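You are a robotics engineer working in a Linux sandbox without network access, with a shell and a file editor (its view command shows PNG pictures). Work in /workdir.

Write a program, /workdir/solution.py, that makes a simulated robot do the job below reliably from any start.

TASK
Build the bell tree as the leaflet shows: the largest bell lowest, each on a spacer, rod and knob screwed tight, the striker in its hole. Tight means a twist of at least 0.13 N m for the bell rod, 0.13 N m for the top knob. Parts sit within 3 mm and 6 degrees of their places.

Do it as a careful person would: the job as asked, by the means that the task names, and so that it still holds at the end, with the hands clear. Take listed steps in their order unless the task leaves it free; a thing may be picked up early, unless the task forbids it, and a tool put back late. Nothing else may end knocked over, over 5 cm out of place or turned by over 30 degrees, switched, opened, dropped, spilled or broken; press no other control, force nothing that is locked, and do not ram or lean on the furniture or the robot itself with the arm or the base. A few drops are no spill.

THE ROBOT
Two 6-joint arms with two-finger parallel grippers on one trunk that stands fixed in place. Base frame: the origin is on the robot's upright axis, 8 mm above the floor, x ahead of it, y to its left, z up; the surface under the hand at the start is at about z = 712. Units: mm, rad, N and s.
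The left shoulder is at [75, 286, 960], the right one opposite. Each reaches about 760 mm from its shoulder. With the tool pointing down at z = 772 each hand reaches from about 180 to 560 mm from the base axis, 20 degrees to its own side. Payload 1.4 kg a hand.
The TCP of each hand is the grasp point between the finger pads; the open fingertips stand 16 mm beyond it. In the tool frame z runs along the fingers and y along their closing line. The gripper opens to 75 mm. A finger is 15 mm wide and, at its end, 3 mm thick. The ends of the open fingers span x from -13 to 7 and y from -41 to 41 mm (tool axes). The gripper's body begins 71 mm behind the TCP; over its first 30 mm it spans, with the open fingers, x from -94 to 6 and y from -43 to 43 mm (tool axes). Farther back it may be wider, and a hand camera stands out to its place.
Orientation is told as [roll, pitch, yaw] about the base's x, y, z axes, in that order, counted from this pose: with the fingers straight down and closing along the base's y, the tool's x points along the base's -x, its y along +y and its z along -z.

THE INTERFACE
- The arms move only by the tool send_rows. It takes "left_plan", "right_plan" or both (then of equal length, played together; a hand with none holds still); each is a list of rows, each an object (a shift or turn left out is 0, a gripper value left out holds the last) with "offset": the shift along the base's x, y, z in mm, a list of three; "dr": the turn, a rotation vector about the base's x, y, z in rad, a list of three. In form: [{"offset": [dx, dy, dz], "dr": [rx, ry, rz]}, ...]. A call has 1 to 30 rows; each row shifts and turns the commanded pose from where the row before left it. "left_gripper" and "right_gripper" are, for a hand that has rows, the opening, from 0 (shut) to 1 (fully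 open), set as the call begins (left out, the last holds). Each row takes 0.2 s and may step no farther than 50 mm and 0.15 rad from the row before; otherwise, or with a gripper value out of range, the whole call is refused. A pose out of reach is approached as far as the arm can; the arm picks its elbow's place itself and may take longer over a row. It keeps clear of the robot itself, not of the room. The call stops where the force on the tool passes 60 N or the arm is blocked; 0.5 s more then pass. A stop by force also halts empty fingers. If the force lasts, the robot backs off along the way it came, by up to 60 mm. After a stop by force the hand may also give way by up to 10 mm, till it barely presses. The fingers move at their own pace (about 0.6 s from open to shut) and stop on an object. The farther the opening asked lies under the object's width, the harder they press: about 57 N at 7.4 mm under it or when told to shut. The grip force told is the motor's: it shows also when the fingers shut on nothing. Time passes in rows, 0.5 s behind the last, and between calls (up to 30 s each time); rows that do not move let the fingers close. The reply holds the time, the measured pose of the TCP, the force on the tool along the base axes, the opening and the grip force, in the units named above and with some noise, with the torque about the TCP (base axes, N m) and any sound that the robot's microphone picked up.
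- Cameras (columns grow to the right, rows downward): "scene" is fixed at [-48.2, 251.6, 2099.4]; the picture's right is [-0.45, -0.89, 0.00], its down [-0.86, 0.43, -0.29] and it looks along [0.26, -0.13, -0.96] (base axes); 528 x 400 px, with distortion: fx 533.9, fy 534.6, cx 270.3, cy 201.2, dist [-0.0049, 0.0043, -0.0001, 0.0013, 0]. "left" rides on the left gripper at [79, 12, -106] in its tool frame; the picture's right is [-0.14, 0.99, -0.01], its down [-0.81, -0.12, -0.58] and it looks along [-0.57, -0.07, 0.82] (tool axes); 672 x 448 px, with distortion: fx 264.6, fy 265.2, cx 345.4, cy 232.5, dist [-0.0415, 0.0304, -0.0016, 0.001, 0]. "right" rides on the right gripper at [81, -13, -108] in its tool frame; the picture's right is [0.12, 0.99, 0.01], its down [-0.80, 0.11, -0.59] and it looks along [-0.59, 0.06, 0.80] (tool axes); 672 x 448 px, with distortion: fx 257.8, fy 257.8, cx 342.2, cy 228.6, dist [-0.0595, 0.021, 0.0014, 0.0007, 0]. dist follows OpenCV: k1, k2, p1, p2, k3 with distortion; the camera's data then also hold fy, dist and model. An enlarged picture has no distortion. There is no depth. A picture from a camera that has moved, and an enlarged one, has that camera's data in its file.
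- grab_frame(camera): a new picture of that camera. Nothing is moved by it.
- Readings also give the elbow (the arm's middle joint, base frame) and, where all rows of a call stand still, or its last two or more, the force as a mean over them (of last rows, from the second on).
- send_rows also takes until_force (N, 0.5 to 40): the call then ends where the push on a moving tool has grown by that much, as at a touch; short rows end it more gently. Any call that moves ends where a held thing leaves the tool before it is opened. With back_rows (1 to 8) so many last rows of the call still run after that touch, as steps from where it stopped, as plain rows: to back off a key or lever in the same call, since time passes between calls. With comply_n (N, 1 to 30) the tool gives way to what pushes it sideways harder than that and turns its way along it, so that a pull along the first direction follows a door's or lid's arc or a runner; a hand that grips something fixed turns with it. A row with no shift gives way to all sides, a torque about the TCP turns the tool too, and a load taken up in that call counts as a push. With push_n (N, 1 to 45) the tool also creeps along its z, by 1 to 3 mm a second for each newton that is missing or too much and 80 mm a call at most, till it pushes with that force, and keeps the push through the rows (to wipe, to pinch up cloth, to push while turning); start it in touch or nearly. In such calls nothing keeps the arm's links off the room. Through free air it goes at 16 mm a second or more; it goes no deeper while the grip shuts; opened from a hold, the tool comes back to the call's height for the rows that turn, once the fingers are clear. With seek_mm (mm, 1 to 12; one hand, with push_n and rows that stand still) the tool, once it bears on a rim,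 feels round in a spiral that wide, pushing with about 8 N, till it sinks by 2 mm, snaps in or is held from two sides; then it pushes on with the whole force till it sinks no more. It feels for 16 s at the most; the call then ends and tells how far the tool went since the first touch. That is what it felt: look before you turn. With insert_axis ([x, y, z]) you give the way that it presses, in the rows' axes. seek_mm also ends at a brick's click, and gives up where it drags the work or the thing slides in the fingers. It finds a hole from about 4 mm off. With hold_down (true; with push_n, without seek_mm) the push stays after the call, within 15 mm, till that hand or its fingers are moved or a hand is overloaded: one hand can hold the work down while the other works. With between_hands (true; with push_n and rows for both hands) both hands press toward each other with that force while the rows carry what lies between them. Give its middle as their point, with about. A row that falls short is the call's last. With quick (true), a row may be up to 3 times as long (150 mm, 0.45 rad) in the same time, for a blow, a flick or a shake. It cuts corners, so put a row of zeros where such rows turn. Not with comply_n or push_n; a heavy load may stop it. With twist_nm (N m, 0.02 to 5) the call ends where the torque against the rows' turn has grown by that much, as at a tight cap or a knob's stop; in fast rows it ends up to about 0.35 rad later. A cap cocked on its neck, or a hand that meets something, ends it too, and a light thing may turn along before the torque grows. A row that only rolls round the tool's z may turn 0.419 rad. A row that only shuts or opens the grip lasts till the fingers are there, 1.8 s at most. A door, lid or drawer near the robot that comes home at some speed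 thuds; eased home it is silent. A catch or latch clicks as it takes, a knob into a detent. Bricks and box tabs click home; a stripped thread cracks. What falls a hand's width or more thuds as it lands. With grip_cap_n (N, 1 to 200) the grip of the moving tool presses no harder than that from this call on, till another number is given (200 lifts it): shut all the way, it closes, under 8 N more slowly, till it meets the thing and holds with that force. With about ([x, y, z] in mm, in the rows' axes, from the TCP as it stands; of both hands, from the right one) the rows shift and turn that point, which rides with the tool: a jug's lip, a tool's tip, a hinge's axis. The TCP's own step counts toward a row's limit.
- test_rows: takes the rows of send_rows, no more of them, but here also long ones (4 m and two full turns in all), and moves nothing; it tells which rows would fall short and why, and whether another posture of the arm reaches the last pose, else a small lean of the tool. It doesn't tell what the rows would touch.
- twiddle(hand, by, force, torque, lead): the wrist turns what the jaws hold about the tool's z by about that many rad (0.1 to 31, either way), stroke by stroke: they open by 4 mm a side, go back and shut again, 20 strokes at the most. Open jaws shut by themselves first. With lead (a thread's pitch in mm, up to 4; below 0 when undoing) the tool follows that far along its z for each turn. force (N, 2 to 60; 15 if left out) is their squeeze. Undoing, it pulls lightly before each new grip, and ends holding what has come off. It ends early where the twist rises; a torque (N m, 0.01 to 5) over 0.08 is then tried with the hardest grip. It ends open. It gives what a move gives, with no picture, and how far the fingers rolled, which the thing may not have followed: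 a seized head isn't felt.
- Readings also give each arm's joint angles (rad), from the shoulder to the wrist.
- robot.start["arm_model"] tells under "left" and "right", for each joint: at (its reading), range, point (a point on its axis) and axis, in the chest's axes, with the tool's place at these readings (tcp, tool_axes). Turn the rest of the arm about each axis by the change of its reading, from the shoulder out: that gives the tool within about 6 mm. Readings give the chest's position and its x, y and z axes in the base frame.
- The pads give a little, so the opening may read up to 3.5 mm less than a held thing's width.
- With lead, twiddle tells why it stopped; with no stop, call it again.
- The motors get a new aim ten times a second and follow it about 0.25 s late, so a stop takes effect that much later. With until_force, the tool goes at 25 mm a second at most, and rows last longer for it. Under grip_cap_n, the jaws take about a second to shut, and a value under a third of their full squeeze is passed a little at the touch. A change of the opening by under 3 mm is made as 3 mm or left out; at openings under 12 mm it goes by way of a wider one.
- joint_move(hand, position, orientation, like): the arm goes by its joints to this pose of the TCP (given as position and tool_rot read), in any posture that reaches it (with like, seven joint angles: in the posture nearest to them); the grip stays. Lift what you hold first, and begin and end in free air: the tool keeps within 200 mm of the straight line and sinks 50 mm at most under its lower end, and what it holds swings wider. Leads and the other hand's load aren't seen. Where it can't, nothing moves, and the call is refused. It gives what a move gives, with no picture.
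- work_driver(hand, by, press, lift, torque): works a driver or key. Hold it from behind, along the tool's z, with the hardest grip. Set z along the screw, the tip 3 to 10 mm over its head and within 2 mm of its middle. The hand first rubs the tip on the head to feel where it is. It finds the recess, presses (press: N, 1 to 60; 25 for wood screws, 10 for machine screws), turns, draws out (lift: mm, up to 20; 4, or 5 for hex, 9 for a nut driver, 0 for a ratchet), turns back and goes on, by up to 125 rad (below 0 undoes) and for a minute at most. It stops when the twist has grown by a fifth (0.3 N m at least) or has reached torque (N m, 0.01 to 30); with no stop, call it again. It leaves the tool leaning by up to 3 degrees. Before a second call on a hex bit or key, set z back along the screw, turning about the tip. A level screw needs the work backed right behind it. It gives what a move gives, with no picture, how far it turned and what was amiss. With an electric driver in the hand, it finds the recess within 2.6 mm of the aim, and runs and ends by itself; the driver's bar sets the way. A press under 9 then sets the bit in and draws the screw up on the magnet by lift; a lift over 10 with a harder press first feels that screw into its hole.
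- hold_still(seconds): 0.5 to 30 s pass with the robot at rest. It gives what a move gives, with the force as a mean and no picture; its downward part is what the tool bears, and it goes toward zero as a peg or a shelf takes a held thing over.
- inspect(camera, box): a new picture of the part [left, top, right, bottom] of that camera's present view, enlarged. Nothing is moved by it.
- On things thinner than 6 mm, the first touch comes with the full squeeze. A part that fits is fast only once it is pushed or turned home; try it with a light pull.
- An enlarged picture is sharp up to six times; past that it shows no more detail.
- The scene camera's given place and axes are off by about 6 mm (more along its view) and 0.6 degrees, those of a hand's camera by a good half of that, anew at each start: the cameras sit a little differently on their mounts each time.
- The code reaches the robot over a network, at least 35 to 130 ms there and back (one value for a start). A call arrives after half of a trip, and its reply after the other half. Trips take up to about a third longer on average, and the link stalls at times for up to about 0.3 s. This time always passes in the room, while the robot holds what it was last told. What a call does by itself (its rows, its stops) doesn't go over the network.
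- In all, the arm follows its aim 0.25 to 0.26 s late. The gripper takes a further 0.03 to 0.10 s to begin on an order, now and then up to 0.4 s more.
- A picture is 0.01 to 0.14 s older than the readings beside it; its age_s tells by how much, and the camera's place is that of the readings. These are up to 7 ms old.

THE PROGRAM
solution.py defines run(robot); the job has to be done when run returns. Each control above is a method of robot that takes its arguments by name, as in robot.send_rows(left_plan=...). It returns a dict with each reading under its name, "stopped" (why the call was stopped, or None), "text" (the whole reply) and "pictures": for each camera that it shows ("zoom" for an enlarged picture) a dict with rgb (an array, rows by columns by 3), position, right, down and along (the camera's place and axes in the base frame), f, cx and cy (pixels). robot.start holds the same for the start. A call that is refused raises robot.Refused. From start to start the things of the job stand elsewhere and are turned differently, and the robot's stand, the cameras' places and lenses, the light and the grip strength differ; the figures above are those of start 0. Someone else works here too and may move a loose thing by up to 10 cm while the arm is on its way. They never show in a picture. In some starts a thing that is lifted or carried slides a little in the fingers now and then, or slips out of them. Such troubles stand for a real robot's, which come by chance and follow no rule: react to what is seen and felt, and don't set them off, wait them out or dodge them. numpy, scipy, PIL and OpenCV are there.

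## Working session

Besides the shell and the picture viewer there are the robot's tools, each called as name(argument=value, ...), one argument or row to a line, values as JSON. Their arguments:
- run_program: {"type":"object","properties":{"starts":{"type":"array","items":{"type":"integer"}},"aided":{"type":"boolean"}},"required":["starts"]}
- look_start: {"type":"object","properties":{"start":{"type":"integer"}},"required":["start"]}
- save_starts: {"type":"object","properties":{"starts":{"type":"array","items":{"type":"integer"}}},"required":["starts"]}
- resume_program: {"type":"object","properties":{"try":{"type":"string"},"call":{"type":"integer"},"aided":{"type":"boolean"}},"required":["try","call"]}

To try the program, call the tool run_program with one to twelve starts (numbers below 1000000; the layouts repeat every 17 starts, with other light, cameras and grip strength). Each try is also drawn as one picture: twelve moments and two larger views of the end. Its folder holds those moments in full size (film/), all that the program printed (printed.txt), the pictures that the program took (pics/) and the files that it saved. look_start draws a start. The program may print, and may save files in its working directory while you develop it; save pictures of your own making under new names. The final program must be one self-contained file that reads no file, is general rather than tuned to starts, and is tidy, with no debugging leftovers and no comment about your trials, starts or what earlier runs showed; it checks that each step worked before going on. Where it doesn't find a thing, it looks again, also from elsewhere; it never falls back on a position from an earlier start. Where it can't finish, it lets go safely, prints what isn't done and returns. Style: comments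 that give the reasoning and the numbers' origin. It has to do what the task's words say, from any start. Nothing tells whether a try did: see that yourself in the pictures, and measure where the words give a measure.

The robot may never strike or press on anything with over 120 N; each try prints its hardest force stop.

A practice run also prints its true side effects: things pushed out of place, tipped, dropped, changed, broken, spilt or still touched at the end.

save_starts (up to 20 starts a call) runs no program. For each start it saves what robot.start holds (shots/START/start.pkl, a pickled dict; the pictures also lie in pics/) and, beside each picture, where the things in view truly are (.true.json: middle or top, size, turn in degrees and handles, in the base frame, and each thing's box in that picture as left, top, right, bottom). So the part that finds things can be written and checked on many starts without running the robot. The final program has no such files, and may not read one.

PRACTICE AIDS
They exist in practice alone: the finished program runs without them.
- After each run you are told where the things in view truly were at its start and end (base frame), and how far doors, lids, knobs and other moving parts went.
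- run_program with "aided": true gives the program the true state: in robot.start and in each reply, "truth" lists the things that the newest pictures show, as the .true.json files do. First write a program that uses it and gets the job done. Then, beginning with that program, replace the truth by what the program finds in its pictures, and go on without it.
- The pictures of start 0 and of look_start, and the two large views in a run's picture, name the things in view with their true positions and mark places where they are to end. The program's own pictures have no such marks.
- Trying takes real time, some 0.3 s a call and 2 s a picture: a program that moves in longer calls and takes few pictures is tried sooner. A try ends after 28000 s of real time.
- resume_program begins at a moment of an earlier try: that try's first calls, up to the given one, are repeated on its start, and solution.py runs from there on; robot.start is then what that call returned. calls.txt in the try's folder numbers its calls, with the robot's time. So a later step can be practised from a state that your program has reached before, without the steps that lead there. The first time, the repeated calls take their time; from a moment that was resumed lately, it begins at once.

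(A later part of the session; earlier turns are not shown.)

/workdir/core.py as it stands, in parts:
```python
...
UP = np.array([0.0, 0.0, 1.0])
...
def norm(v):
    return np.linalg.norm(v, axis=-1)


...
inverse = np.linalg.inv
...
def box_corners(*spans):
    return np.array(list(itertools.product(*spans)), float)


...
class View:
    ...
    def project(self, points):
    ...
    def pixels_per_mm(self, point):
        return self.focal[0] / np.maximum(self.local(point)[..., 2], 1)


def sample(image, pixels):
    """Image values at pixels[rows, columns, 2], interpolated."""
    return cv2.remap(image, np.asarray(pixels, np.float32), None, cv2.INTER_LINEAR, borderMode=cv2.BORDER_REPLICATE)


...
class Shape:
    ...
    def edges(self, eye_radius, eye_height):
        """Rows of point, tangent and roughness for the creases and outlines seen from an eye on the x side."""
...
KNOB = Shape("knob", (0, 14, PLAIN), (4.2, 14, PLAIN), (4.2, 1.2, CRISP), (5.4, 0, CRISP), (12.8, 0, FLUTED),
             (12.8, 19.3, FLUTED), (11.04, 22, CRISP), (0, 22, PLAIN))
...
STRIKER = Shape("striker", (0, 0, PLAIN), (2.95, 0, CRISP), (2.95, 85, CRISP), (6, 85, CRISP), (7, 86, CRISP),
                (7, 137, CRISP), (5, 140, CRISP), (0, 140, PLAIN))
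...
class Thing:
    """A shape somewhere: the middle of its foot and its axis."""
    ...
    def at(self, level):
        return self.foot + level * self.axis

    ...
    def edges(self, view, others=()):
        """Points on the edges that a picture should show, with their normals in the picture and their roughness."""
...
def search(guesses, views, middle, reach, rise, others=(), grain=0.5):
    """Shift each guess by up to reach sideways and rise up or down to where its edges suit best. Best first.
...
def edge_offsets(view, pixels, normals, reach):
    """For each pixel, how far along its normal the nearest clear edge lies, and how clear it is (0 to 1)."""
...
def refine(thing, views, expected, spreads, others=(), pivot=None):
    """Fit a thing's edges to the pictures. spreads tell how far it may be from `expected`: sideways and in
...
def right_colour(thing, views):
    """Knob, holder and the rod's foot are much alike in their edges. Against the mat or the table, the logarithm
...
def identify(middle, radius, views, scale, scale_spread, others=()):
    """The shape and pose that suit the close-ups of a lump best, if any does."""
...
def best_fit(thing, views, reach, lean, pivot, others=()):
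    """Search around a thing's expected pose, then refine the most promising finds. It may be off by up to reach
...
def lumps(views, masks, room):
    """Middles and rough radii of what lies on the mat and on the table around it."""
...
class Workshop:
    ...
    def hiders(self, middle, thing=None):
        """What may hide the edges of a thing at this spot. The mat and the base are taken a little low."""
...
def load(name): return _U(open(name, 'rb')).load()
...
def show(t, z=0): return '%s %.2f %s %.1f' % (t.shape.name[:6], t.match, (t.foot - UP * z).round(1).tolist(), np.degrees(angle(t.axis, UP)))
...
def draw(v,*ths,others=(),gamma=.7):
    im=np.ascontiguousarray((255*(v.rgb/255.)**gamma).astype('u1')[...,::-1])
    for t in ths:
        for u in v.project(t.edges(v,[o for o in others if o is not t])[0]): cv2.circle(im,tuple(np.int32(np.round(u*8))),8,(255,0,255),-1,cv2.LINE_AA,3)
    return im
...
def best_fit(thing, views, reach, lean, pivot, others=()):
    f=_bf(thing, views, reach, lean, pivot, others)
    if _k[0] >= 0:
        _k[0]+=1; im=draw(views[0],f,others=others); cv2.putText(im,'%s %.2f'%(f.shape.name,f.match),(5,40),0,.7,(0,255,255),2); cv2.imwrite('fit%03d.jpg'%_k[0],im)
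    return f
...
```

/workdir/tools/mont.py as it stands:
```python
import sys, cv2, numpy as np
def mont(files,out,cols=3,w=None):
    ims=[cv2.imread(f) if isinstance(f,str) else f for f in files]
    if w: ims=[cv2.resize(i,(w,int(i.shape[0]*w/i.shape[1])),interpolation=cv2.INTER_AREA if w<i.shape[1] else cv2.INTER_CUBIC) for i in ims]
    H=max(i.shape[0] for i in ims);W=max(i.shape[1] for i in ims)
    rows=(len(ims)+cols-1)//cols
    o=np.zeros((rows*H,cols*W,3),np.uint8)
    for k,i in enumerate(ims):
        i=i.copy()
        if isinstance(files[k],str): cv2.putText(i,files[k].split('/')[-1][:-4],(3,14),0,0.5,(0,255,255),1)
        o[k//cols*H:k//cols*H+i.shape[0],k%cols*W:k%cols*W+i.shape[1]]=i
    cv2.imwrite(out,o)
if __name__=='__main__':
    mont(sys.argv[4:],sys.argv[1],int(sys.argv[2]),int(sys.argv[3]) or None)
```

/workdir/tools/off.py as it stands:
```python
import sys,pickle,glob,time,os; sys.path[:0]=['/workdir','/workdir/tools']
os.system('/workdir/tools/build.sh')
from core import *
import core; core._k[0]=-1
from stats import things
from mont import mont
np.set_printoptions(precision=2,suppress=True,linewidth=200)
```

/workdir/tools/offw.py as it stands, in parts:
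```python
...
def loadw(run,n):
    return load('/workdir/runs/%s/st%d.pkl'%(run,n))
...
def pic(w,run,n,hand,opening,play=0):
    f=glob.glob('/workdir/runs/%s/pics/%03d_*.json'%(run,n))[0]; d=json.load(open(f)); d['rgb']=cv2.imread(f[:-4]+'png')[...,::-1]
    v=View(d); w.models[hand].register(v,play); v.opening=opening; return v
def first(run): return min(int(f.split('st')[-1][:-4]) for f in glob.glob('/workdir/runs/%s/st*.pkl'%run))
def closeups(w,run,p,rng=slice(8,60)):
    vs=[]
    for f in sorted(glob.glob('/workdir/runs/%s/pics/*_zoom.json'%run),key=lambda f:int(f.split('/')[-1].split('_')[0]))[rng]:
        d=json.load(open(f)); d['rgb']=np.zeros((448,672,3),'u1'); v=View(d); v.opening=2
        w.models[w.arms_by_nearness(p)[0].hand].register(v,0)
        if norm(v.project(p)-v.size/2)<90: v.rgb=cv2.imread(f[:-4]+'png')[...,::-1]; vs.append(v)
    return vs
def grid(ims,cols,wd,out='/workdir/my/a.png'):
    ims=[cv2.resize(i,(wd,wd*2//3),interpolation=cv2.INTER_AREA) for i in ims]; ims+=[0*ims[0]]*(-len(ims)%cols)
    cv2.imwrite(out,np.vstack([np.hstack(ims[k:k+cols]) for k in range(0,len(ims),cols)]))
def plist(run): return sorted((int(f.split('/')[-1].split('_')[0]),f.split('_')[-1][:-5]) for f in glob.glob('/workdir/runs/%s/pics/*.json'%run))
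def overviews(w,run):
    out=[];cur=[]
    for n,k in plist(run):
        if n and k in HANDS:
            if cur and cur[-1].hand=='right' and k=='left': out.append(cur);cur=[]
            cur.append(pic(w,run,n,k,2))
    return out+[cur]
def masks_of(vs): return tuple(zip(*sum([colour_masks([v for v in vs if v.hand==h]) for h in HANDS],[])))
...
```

```bash
cd /workdir && sed -n '1,11p;108,136p' runs/037_start102/printed.txt | cut -c1-900; echo; sed -n '1,11p;20,31p;74,78p;135,158p' runs/037_start104/printed.txt | cut -c1-900
```

```text
scale 0.957 ['red be 0.92 [388.5, 283.1, 730.9] 0.2', 'orange 0.91 [219.3, 226.7, 729.7] 0.4', 'yellow 0.89 [487.0, 438.8, 718.2] 0.3', 'green  0.92 [236.0, 75.3, 730.8] 0.1', 'blue b 0.88 [370.8, 429.6, 726.4] 25.3', 'teal b 0.93 [555.3, 152.9, 718.2] 0.4', 'purple 0.89 [559.3, 387.6, 719.5] 0.4', 'rod 0.92 [448.1, -133.2, 730.1] 0.4', 'strike 0.78 [450.5, -280.5, 725.1] 0.5', 'strike 0.78 [450.5, -280.5, 730.6] 0.0', 'spacer 0.86 [306.1, -195.1, 731.6] 0.5', 'spacer 0.85 [408.3, -324.2, 731.6] 0.3', 'spacer 0.86 [466.3, -190.7, 731.6] 0.2', 'spacer 0.84 [226.1, -338.7, 731.3] 0.1', 'spacer 0.85 [276.4, -281.5, 730.4] 0.8', 'spacer 0.89 [292.9, -81.1, 732.5] 0.4', 'spacer 0.83 [488.6, -70.6, 731.0] 0.5', 'stud 0.85 [404.5, 4.8, 754.0] 0.0', 'knob 0.68 [191.7, 39.6, 727.7] 90.6'] 1
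== state 167 t 317
#167 grip rod 0.92 [448.1, -133.2, 730.1] 0.4 right merit 5.0 tilt 65 open 20
  held -0.9 [67.21 -0.   39.1 ]
    l 0.78 0.71 [-3.6 -3.8 17. ] 0.5    r 0.70 0.73 [-2.5 -3.4 16.2] 0.6 f9
    l 0.81 0.67 [-0.2  0.1 11.7] 0.5    r 0.70 0.72 [-0.2  1.  12.1] 0.4 f13
   aligned [-0.62  0.49 12.3 ] top [ 2.17  1.98 -2.06]
   in [ 0.59  0.75 -2.8 ]
 -0.01/1.2 0.01 -0.00 0.00 -0.02 0.00 -0.00 0.01 0.00 0.01 0.01 0.01 0.02 -0.01 0.00 0.02 -> False
 0.02/1.2 0.38 0.02/0.2 -> True
== state 246 t 619
#584 grip spacer 0.84 [226.1, -338.7, 731.3] 0.1 right merit 3.4 tilt 10 open 27
  look False spacer 0.83 [226.1, -338.9, 730.3] 0.4 f124
Trying again: the spacer is no longer where it was.
   seated False 0.10 [ 8.   -5.88  5.59] 3.6 f125
#672 grip spacer 0.82 [226.1, -338.1, 731.4] 0.4 right merit 3.4 tilt 10 open 27
  look False spacer 0.84 [225.8, -338.8, 731.1] 0.3 f127
Trying again: the spacer is no longer where it was.
   seated False 0.20 [ 2.82 -3.1   5.9 ] 2.2 f128
#758 grip spacer 0.85 [227.0, -337.7, 732.6] 0.6 left merit 1.2 tilt 55 open 27
  held -0.6 [14.07  0.   16.71]
    r 0.76 0.62 [ 2.1 -3.8 15.5] 2.4    l 0.71 0.47 [ 2.9 -2.5 14.5] 2.0 f134
    r 0.75 0.62 [-0.8 -1.6 12.7] 2.5    l 0.77 0.47 [ 0.5 -0.9 11.6] 1.1 f138
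   aligned [ 0.04 -0.43 11.89] top [-1.06  0.6  -0.84]
   wiggle 0.5 [-0.38  1.28 -6.33]
   in [-0.38  1.28 -8.33]
   seated True 0.60 [-0.81  1.6  -0.29] 1.3 f139
== state 796 t 1607
#796 grip purple 0.89 [559.3, 387.6, 719.5] 0.4 left merit 4.9 tilt 30 open 45
  held -1.1 [ 6.2  -0.   18.17]
    r 0.81 0.51 [ 1.9  0.4 27.7] 1.1    l 0.81 0.65 [-0.  -0.2 28.9] 0.2 f145
   aligned [ 0.88 -0.85 28.3 ] top [-0.64 -0.19 -0.88]
   in [ -0.32   1.02 -10.15]
   seated True 0.74 [-1.85  1.18  0.08] 0.8 f146
== state 822 t 1650
#822 grip knob 0.63 [192.2, 39.5, 727.7] 88.8 right merit 0.6 tilt 114 open 36
  look True knob 0.57 [197.7, 43.0, 730.9] 97.8 f147
  look False knob 0.57 [197.7, 43.0, 730.9] 97.8 f148
Trying again: the knob is no longer where it was.
   seated False 0.21 [ 0.26 -6.83 -1.03] 2.6 f149

scale 0.942 ['red be 0.84 [423.9, 299.7, 734.2] 0.2', 'orange 0.86 [238.5, 134.3, 732.3] 25.7', 'yellow 0.91 [604.0, 329.5, 721.1] 0.1', 'green  0.86 [247.1, -7.8, 732.8] 0.9', 'blue b 0.87 [391.0, 386.5, 735.2] 0.2', 'purple 0.84 [531.3, 55.1, 734.5] 0.1', 'teal b 0.86 [571.8, 115.3, 720.3] 0.3', 'rod 0.93 [463.3, -136.7, 732.9] 0.3', 'strike 0.79 [482.3, -257.5, 728.5] 0.5', 'strike 0.79 [482.3, -257.5, 734.8] 0.0', 'knob 0.79 [344.6, 95.1, 733.5] 0.5', 'spacer 0.86 [471.6, -368.4, 733.9] 1.0', 'spacer 0.87 [428.2, -262.6, 736.3] 0.2', 'spacer 0.85 [297.5, -333.8, 735.2] 0.3', 'spacer 0.85 [490.9, -294.0, 735.3] 0.6', 'spacer 0.88 [255.6, -180.5, 736.5] 0.4', 'spacer 0.88 [318.6, -88.6, 736.7] 0.1', 'spacer 0.84 [322.5, -235.5, 735.3] 0.9', 'stud 0.85 [439.1, 25.6, 758.1] 0.0'] 1
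== state 162 t 284
#162 grip rod 0.93 [463.3, -136.7, 732.9] 0.3 right merit 5.0 tilt 65 open 20
  held -0.7 [68.1   0.   40.13]
    l 0.83 0.73 [ 2.5 -0.8 14.6] 1.3    r 0.78 0.77 [ 0.8 -0.2 16.1] 0.3 f9
   aligned [ 1.18  0.22 15.84] top [-1.94 -1.27 -1.46]
   wiggle 0.5 [-0.55 -0.48 -1.83]
   in [-0.55 -0.48 -3.83]
 -0.02/1.2 0.02 0.03 0.05 0.06 0.05 -0.02 0.09 -0.01 0.05 0.06 -0.00 -0.02 0.09 0.11 -> False
 0.25/1.2 0.01/0.2 -> True
== state 230 t 581
#254 grip red be 0.84 [423.9, 299.7, 734.2] 0.2 left merit 4.9 tilt 50 open 67
  held -1.2 [ 9.62 -0.   14.72]
    r 0.81 0.76 [ 0.6 -0.2 20.8] 0.3    l 0.72 0.56 [ 3.8 -1.1 27.9] 0.4 f27
   aligned [ 1.02 -0.33 25.43] top [ 0.36 -0.31  1.7 ]
   wiggle 0.5 [-1.25  1.75 -2.07]
   wiggle 1.2 [-1.44  1.49 -2.77]
   wiggle 2.0 [-1.75  1.51 -2.77]
    r 0.80 0.73 [ 3.5  4.4 30.2] 0.8    l 0.69 0.54 [ 4.   1.3 30.2] 0.4 f31
    r 0.81 0.77 [-0.7 -1.3 22. ] 0.7    l 0.75 0.56 [ 1.6 -2.2 26.8] 0.4 f35
   aligned [-0.37 -1.28 25.7 ] top [-0.32 -0.83 -0.06]
   in [ -0.38   0.44 -12.62]
   seated True 0.87 [-1.14 -1.4  -5.17] 0.2 f36
#434 grip green  0.86 [247.1, -7.8, 732.8] 0.9 right merit 4.6 tilt 35 open 56
  look False green  0.86 [247.1, -7.8, 732.8] 0.9 f88
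Trying again: the green bell is no longer where it was.
   seated False 0.14 [-0.09  2.05 -4.1 ] 2.9 f89
#510 grip green  0.91 [272.9, -76.6, 734.7] 0.3 right merit 4.9 tilt 35 open 56
#716 grip knob 0.79 [344.6, 95.1, 733.5] 0.5 left merit 4.9 tilt 30 open 36
  held -0.5 [ 7.58  0.   20.53]
    r 0.69 0.49 [ 2.4  1.8 15.9] 1.7    l 0.68 0.63 [ 3.   0.8 15.3] 0.2 f169
    r 0.68 0.49 [-0.2 -0.7 13.1] 1.5    l 0.66 0.62 [ 1.1 -1.4 11.8] 0.2 f173
   aligned [ 0.01 -0.5  12.81] top [-0.82 -1.45 -1.99]
   in [-0.22  0.31 -4.17]
 0.02/1.2 0.04 0.02 0.05 0.03 0.07 0.02 0.05 0.03 0.03 0.00 0.01 0.04 0.30 0.01/0.2 -> True
   seated True 0.66 [-0.9  -0.73 -4.68] 0.5 f174
== state 770 t 2248
#776 striker True strike 0.77 [476.9, -259.4, 733.0] 4.9 f175
#776 grip strike 0.77 [476.9, -259.4, 733.0] 4.9 right merit 4.8 tilt 30 open 25
  held -1.2 [49.93 -0.   88.54]
    l 0.81 0.44 None 0.7    r 0.87 0.74 [-2.2  0.5 18.8] 0.7 f181
    l 0.77 0.40 None 1.4    r 0.86 0.70 [-1.5 -1.4 15.2] 1.0 f185
    l 0.79 0.46 None 1.3    r 0.87 0.70 [-1.3  0.5 14.5] 0.1 f189
   aligned [-0.67  0.64 13.81] top [ 1.16 -0.63 -3.86]
   wiggle 0.35 [6.51 2.34 5.33]
   wiggle 0.6 [6.8  2.06 5.34]
    l 0.81 0.43 None 4.0    r 0.84 0.66 [-8.9 -0.2 16.8] 4.0 f193
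    l 0.79 0.43 None 1.3    r 0.86 0.71 [-2.6 -0.1 14.7] 0.5 f197
    l 0.78 0.42 None 1.2    r 0.86 0.73 [-1.  -0.2 14.1] 0.4 f201
   aligned [-0.18 -0.06 13.16] top [ 1.25 -0.86 -3.64]
   wiggle 0.35 [7.23 3.7  5.18]
   wiggle 0.6 [7.55 3.03 5.24]
```

```bash
cd /workdir && python3 tools/mont.py my/a.png 3 560 runs/037_start102/fit{123,124,127,147,148}.jpg runs/037_start104/fit{175,186,187,189}.jpg
```

```text
(no output)
```

View /workdir/my/a.png

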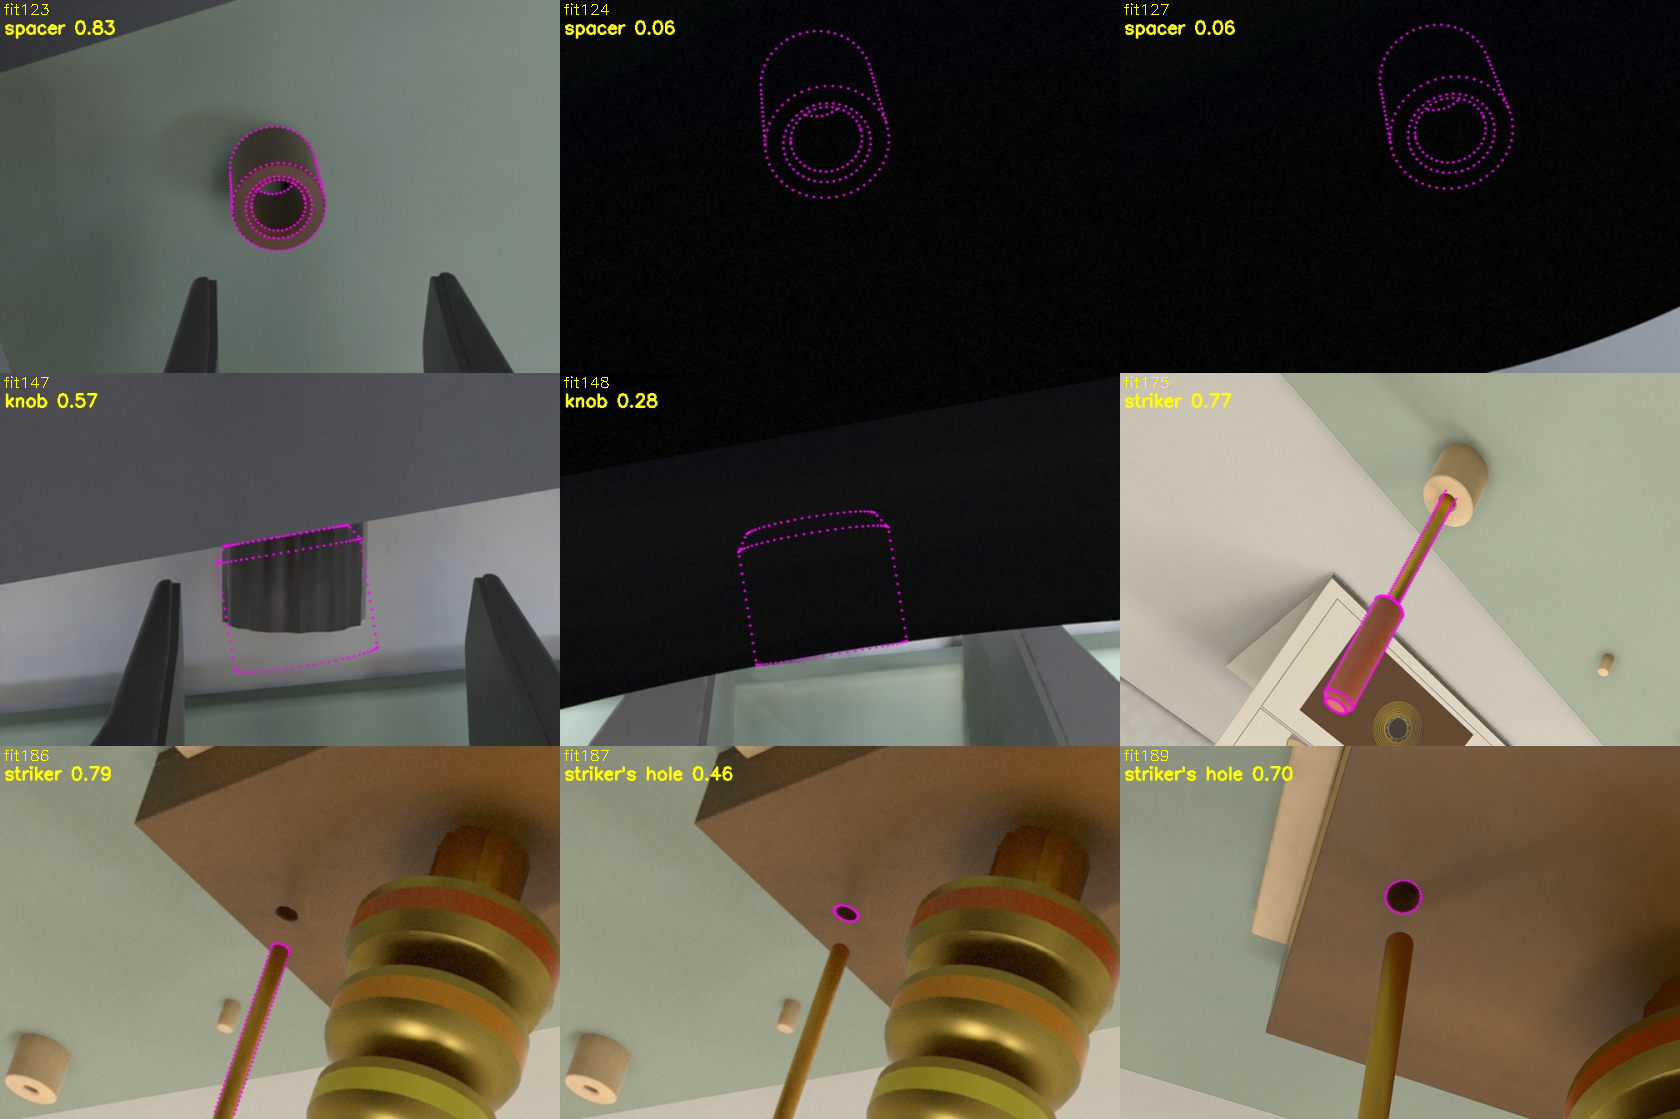

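```bash
cd /workdir && cat src/b_view.py | head -80; cat > tools/t1.py <<'E'
from offw import *
run='037_start102'
w=loadw(run,584)
print(w.room.beam.frame)
pl=plist(run)
for n,k in pl:
    if k=='zoom':
        d=json.load(open(glob.glob('/workdir/runs/%s/pics/%03d_*.json'%(run,n))[0]))
        im=cv2.imread(glob.glob('/workdir/runs/%s/pics/%03d_*.png'%(run,n))[0])
        if im.mean()<45: print(n,d['position'],d['along'],im.mean())
print(plist('037_start104')[-24:])
E
python3 tools/t1.py
```

```text
# ------------------------------------------------------------------ pictures

class View:
    """A picture with its lens data and the pose of its camera (x right, y down, z along the view)."""

    def __init__(self, picture):
        self.rgb = np.asarray(picture["rgb"])
        self.focal = np.array([picture["f"], picture.get("fy", picture["f"])], float)
        self.centre = np.array([picture["cx"], picture["cy"]]) - 0.5      # cx and cy count from the first pixel's corner
        self.dist = np.array(picture.get("dist", np.zeros(5)), float)
        self.size = np.array(self.rgb.shape[1::-1])
        axes = np.column_stack([picture["right"], picture["down"], picture["along"]])
        self.frame = pose(Rotation.from_matrix(axes).as_matrix(), picture["position"])
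        # Filled in by the arm that took the picture:
        self.hand = self.joints = self.play = self.tool = self.opening = None

    @property
    def place(self):
        return self.frame[:3, 3]

    def tones(self):
        """The colours with the dark ones spread out, so that black and brown parts show their edges too."""
        return 16 * np.sqrt(self.rgb.astype(np.float32) + 10)

    def noise(self):
        """The slope of the tones that the camera's grain alone seldom reaches."""
        return 0.25 + 3 * np.median(norm(np.diff(cv2.GaussianBlur(self.tones, (0, 0), 1.3)[::4], axis=1)))

    def local(self, points):
        return (np.asarray(points, float) - self.place) @ self.frame[:3, :3]

    def project(self, points):
        local = self.local(points)
        depth = np.maximum(local[..., 2], 1e-3)
        x, y = local[..., 0] / depth, local[..., 1] / depth
        # The lens polynomial only holds within the picture; far outside it must not fold points back in.
        x, y = np.clip(x, -3, 3), np.clip(y, -3, 3)
        r2 = np.minimum(x * x + y * y, 4)
        k1, k2, p1, p2, k3 = self.dist
        gain = 1 + r2 * (k1 + r2 * (k2 + r2 * k3))
        return self.centre + self.focal * np.stack([x * gain + 2 * p1 * x * y + p2 * (r2 + 2 * x * x),
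                                                    y * gain + p1 * (r2 + 2 * y * y) + 2 * p2 * x * y], -1)

    def sights(self, pixels):
        """Lines of sight in the camera's axes, scaled to depth 1."""
        matrix = np.array([[self.focal[0], 0, self.centre[0]], [0, self.focal[1], self.centre[1]], [0, 0, 1]])
        flat = cv2.undistortPointsIter(np.asarray(pixels, float).reshape(-1, 1, 2), matrix, self.dist, None, None,
                                       (cv2.TERM_CRITERIA_COUNT, 20, 0)).reshape(-1, 2)
        return np.column_stack([flat, np.ones(len(flat))])

    def rays(self, pixels):
        return unit(self.sights(pixels) @ self.frame[:3, :3].T)

    def inside(self, pixels, border=0):
        return np.all((pixels >= border) & (pixels <= self.size - 1 - border), axis=-1)

    def pixels_per_mm(self, point):
        return self.focal[0] / np.maximum(self.local(point)[..., 2], 1)


def sample(image, pixels):
    """Image values at pixels[rows, columns, 2], interpolated."""
    return cv2.remap(image, np.asarray(pixels, np.float32), None, cv2.INTER_LINEAR, borderMode=cv2.BORDER_REPLICATE)


def nearest_to_lines(starts, directions, groups=None):
    """For each group of lines, the point nearest to them all."""
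    groups = np.zeros(len(starts), int) if groups is None else groups
    across = np.eye(3) - directions[:, :, None] * directions[:, None, :]
    matrix, target = np.zeros((groups.max() + 1, 3, 3)), np.zeros((groups.max() + 1, 3, 1))
    np.add.at(matrix, groups, across)
    np.add.at(target, groups, across @ starts[:, :, None])
    return np.linalg.solve(matrix + 1e-9 * np.eye(3), target)[:, :, 0]
[[  1.    -0.03   0.    28.99]
 [  0.03   1.     0.     0.93]
 [  0.     0.     1.   865.  ]
 [  0.     0.     0.     1.  ]]
645 [152.8, -337.1, 878.0] [0.4332, -0.149, -0.8889] 1.1723245287698412
736 [153.9, -336.7, 879.6] [0.4355, -0.1565, -0.8865] 4.361128826530612
890 [161.3, 31.2, 878.1] [0.2193, -0.0575, -0.974] 23.73250602324263
[(834, 'zoom'), (836, 'zoom'), (838, 'zoom'), (841, 'zoom'), (854, 'zoom'), (855, 'zoom'), (859, 'zoom'), (860, 'zoom'), (868, 'zoom'), (869, 'zoom'), (887, 'zoom'), (888, 'zoom'), (892, 'zoom'), (893, 'zoom'), (897, 'zoom'), (898, 'zoom'), (912, 'zoom'), (913, 'zoom'), (922, 'zoom'), (923, 'zoom'), (939, 'zoom'), (940, 'zoom'), (945, 'zoom'), (946, 'zoom')]
```

```bash
cd /workdir && cat > tools/t1.py <<'E'
from offw import *
run='037_start104'
w=loadw(run,770); w.room.things=[t for t in w.room.things if t.shape is not STRIKER]
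ims=[]
for a,b in ((854,855),(859,860),(868,869),(897,898),(922,923),(945,946)):
    out=[]
    for n,hand,op in ((a,'left',40),(b,'right',12)):
        v=pic(w,run,n,hand,op)
        st=Thing(STRIKER,w.hole.top+[1,-1,11],UP,w.scale)
        held=best_fit(st,[v],8,.04,0,[])
        seen=best_fit(w.hole,[v],8,.004,w.hole.height,[held])
        depth = 0.015 * (seen.top - v.place)
        out.append((held.foot-seen.top,held.doubt+seen.doubt+np.outer(depth,depth)+.15**2*np.eye(3)))
        p,nr,ro=seen.edges(v,[held]); px=v.project(p); sz=v.pixels_per_mm(p); m,c=edge_offsets(v,px,nr,(.05+1.5*ro)*sz+.6)
        print(n,'%.2f'%seen.match,len(p),'ppm %.1f'%sz[0],'clear %.2f miss %.2f'%(c.mean(),np.abs(m).mean()),(seen.top-w.hole.top).round(1),out[-1][0].round(1),end=' | ')
        if a==868:
            u=np.int32(v.project(seen.top)); r=int(8*sz[0]); ims.append(cv2.resize(v.rgb[u[1]-r:u[1]+r,u[0]-3*r//2:u[0]+3*r//2,::-1]*np.uint8(1),(600,400),interpolation=cv2.INTER_CUBIC))
    D=inverse(sum(inverse(o) for _,o in out)); print('both',(D@sum(inverse(o)@g for g,o in out)).round(2))
grid([np.uint8(255*(i/255.)**.5) for i in ims],2,600)
E
python3 tools/t1.py
```

```text
854 0.44 35 ppm 4.1 clear 0.99 miss 1.08 [ 0.3 -2.8 -1.2] [ 2.2 -3.6 13.7] | 855 0.74 37 ppm 5.8 clear 1.00 miss 0.38 [ 1.5  0.  -4.7] [-1.7  0.6 18.1] | both [-0.71  0.76 16.86]
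859 0.40 35 ppm 4.1 clear 1.00 miss 1.15 [ 0.2 -2.7 -1.2] [ 1.9 -2.9 10.9] | 860 0.70 37 ppm 6.0 clear 1.00 miss 0.47 [ 2.  -1.4 -4.6] [-1.3 -1.3 15. ] | both [ 0.65 -0.96 12.32]
868 0.45 35 ppm 4.1 clear 0.97 miss 1.11 [-0.1 -2.7 -1.1] [ 3.  -1.2  9.6] | 869 0.71 37 ppm 5.9 clear 0.99 miss 0.45 [ 1.4  0.1 -4.7] [-1.5  0.5 14.9] | both [ 1.43  1.02 11.19]
897 0.42 35 ppm 4.1 clear 0.99 miss 1.14 [ 0.3 -2.7 -1.2] [ 2.8 -1.3  9.7] | 898 0.73 37 ppm 5.7 clear 1.00 miss 0.40 [ 1.6  0.  -4.7] [-1.4 -0.3 14.6] | both [ 1.69  0.29 10.93]
922 0.45 35 ppm 4.1 clear 1.00 miss 1.05 [ 0.4 -2.8 -1.3] [ 3.3 -2.1 11.5] | 923 0.73 37 ppm 5.4 clear 1.00 miss 0.37 [ 1.5  0.1 -4.9] [-0.6 -0.5 15.8] | both [ 1.91 -0.09 13.  ]
945 0.43 35 ppm 4.1 clear 1.00 miss 1.10 [ 0.4 -2.8 -1.3] [ 3.  -1.7 10.3] | 946 0.74 37 ppm 5.4 clear 1.00 miss 0.35 [ 1.9  0.4 -4.7] [-1.5 -0.1 15. ] | both [ 1.56  0.38 11.85]
```

View /workdir/my/a.png

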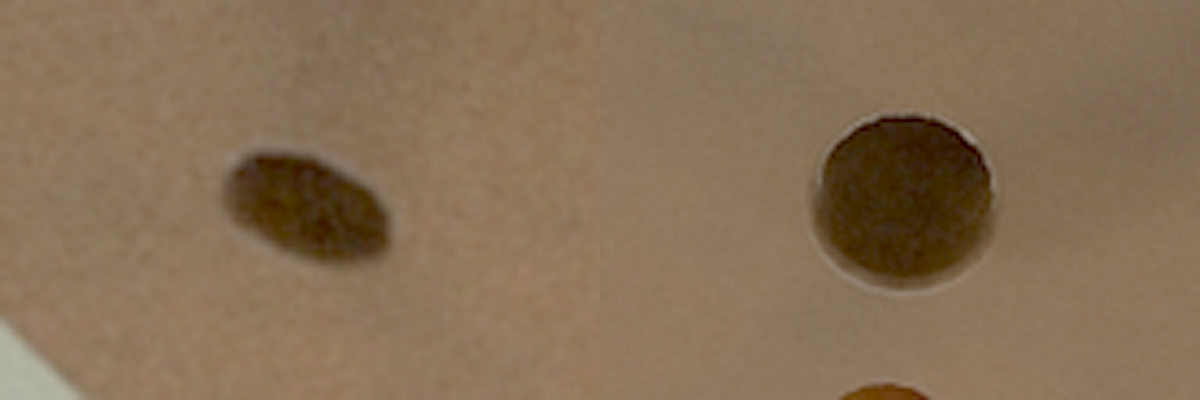

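```bash
cd /workdir && cat > tools/t1.py <<'E'
from offw import *
for run in ('037_start102','037_start104','035_start85','035_start86','035_start87','035_start90','027_start71','027_start72'):
    w=loadw(run,first(run))
    vs=closeups(w,run,w.hole.middle,slice(30,70))[:2]
    if len(vs)<2: print(run,'no');continue
    g=search([w.hole],vs,w.hole.foot,4,4)[0]
    f=refine(g,vs,g,(5,5,.002,.1),(),0); f=refine(f,vs,f,(5,5,.002,.1),(),0)
    print(run,'scale %.3f r %.2f abs %.2f match %.2f'%(w.scale,3.9*f.scale/w.scale,3.9*f.scale,f.match),'dz to stud foot %.1f'%(f.top-w.stud.foot)[2], 'dist %.1f'%(norm((f.top-w.stud.foot)[:2])/w.scale))
E
python3 tools/t1.py
```

```text
037_start102 scale 0.957 r 3.93 abs 3.76 match 0.84 dz to stud foot -1.5 dist 72.2
037_start104 scale 0.942 r 3.90 abs 3.68 match 0.80 dz to stud foot -1.5 dist 74.7
035_start85 scale 0.958 r 3.81 abs 3.65 match 0.87 dz to stud foot -1.7 dist 71.9
035_start86 scale 0.941 r 3.83 abs 3.60 match 0.85 dz to stud foot -0.5 dist 75.6
035_start87 scale 0.942 r 3.81 abs 3.59 match 0.82 dz to stud foot 1.9 dist 74.0
035_start90 scale 0.988 r 3.92 abs 3.88 match 0.84 dz to stud foot -1.6 dist 76.0
027_start71 scale 0.997 r 3.91 abs 3.90 match 0.78 dz to stud foot -1.1 dist 71.4
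027_start72 scale 0.962 r 3.82 abs 3.67 match 0.86 dz to stud foot -3.7 dist 71.8
```

```bash
cd /workdir && cat > tools/t1.py <<'E'
from offw import *
run='037_start102'
w=loadw(run,822)
print([(s.frame[:3,3],s.half) for s in w.room.unknown])
pl=[n for n,k in plist(run) if n>890 and k=='zoom']; print(pl)
grid([cv2.imread(glob.glob('/workdir/runs/%s/pics/%03d_*.png'%(run,n))[0]) for n in pl[:12]],4,350)
for vs in overviews(w,run):
    sp=lumps(vs,masks_of(vs)[1],w.room); print(len(vs),len(sp),[(m.round().tolist(),round(r)) for m,r in sp if m[0]<215 or len(sp)<6])
E
python3 tools/t1.py
```

```text
[]
[958, 961, 963, 965, 1036, 1038, 1041, 1043, 1111, 1114, 1180, 1182, 1249, 1251, 1254, 1256]
31 18 [([181.0, 43.0, 725.0], 12), ([147.0, -490.0, 725.0], 8)]
31 4 [([556.0, 387.0, 725.0], 17), ([447.0, -283.0, 739.0], 12), ([181.0, 43.0, 725.0], 12), ([226.0, -339.0, 739.0], 8)]
30 4 [([558.0, 387.0, 725.0], 17), ([447.0, -283.0, 739.0], 12), ([181.0, 43.0, 725.0], 12), ([226.0, -339.0, 739.0], 8)]
29 2 [([179.0, 43.0, 725.0], 13), ([447.0, -283.0, 739.0], 12)]
32 3 [([447.0, -283.0, 739.0], 12), ([181.0, 43.0, 725.0], 12), ([133.0, -495.0, 725.0], 6)]
30 2 [([447.0, -283.0, 739.0], 12), ([181.0, 43.0, 725.0], 12)]
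29 2 [([181.0, 43.0, 725.0], 12), ([447.0, -283.0, 739.0], 12)]
30 3 [([447.0, -283.0, 739.0], 12), ([181.0, 43.0, 725.0], 12), ([141.0, -486.0, 725.0], 8)]
```

View /workdir/my/a.png

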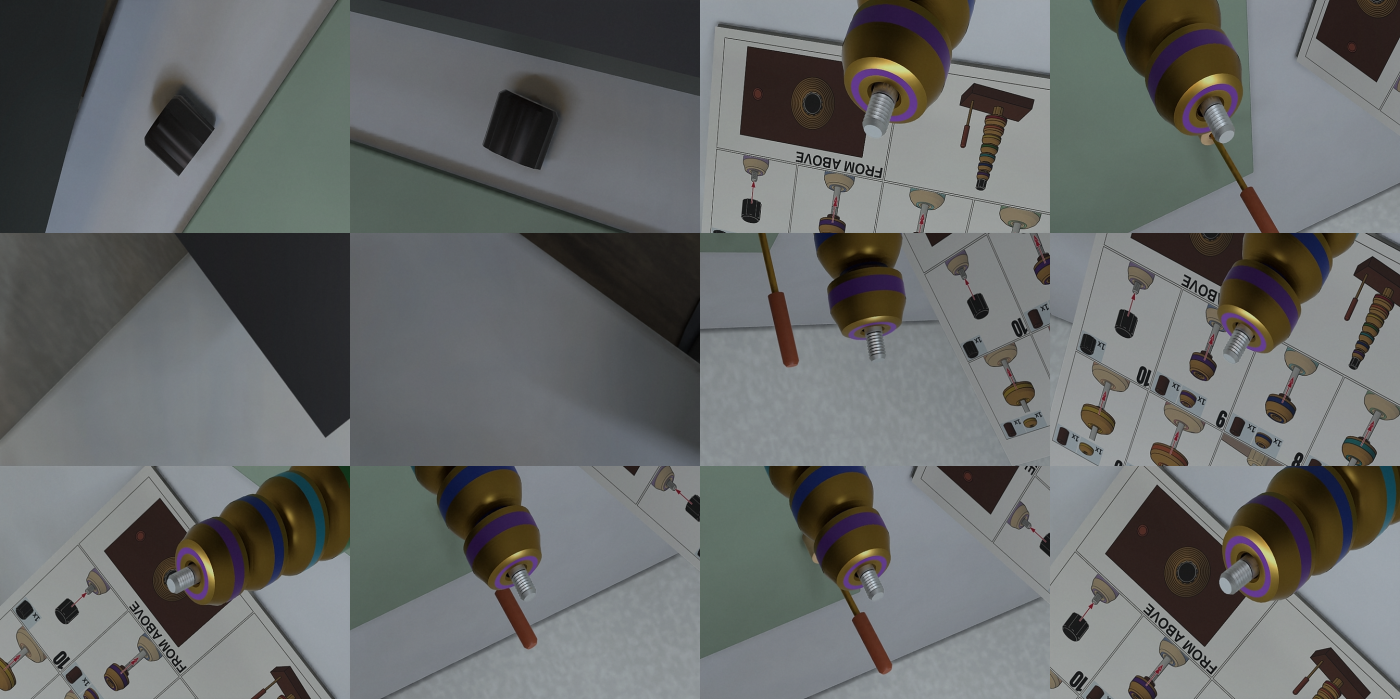

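```bash
cd /workdir && sed -n '135,146p' runs/037_start102/printed.txt | cut -c1-200; cat > tools/t1.py <<'E'
from offw import *
run='037_start102'
w=loadw(run,822)
m=np.array([179.,43,725]); vs=[pic(w,run,n,'left',2) for n in (958,961)]
t=identify(m,13,vs,w.scale,1e-4,w.hiders(m)); print(t and (show(t),t.axis))
ims=[draw(v,t) for v in vs] if t else []
for ax in ([-.99,.13,0],[.99,-.13,0]):
    k=Thing(KNOB,m-10*np.array(ax),ax,w.scale); f=best_fit(k,vs,10,.1,10); print(show(f),f.axis,right_colour(f,vs)); ims+=[draw(v,f) for v in vs]
spots = f.at(10) + box_corners(*[range(-4, 5, 2)] * 3)
for v in vs: print(np.median(sample(v.rgb, v.project(spots)[None]), (0, 1)),np.median(v.rgb,(0,1)))
grid([i[120:360,160:520] for i in ims],4,400)
E
python3 tools/t1.py
```

```text
Trying again: the knob is no longer where it was.
   seated False 0.21 [ 0.26 -6.83 -1.03] 2.6 f149
Trying again: no knob has been found.
   seated False 0.26 [-0.32 -1.96 -0.16] 1.1 f150
Trying again: no knob has been found.
   seated False 0.28 [-0.05 -0.13 -1.59] 0.5 f151
Trying again: no knob has been found.
   seated False 0.28 [-1.57 -4.83 -3.17] 2.8 f152
Trying again: no knob has been found.
   seated False 0.28 [-0.64  0.22  0.38] 1.4 f153
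Giving up: no knob has been found. Not done: the knob, the striker.
                                                                                                                                                                                                        
('spacer 0.77 [190.5, 40.7, 721.6] 91.1', array([-0.99,  0.13, -0.02]))
knob 0.77 [191.3, 39.3, 727.0] 91.4 [-0.99  0.13 -0.02] True
knob 0.67 [170.5, 42.8, 727.9] 89.4 [ 0.99 -0.13  0.01] True
[26. 25. 25.] [102. 116. 108.]
[24. 23. 24.] [86. 96. 90.]
```

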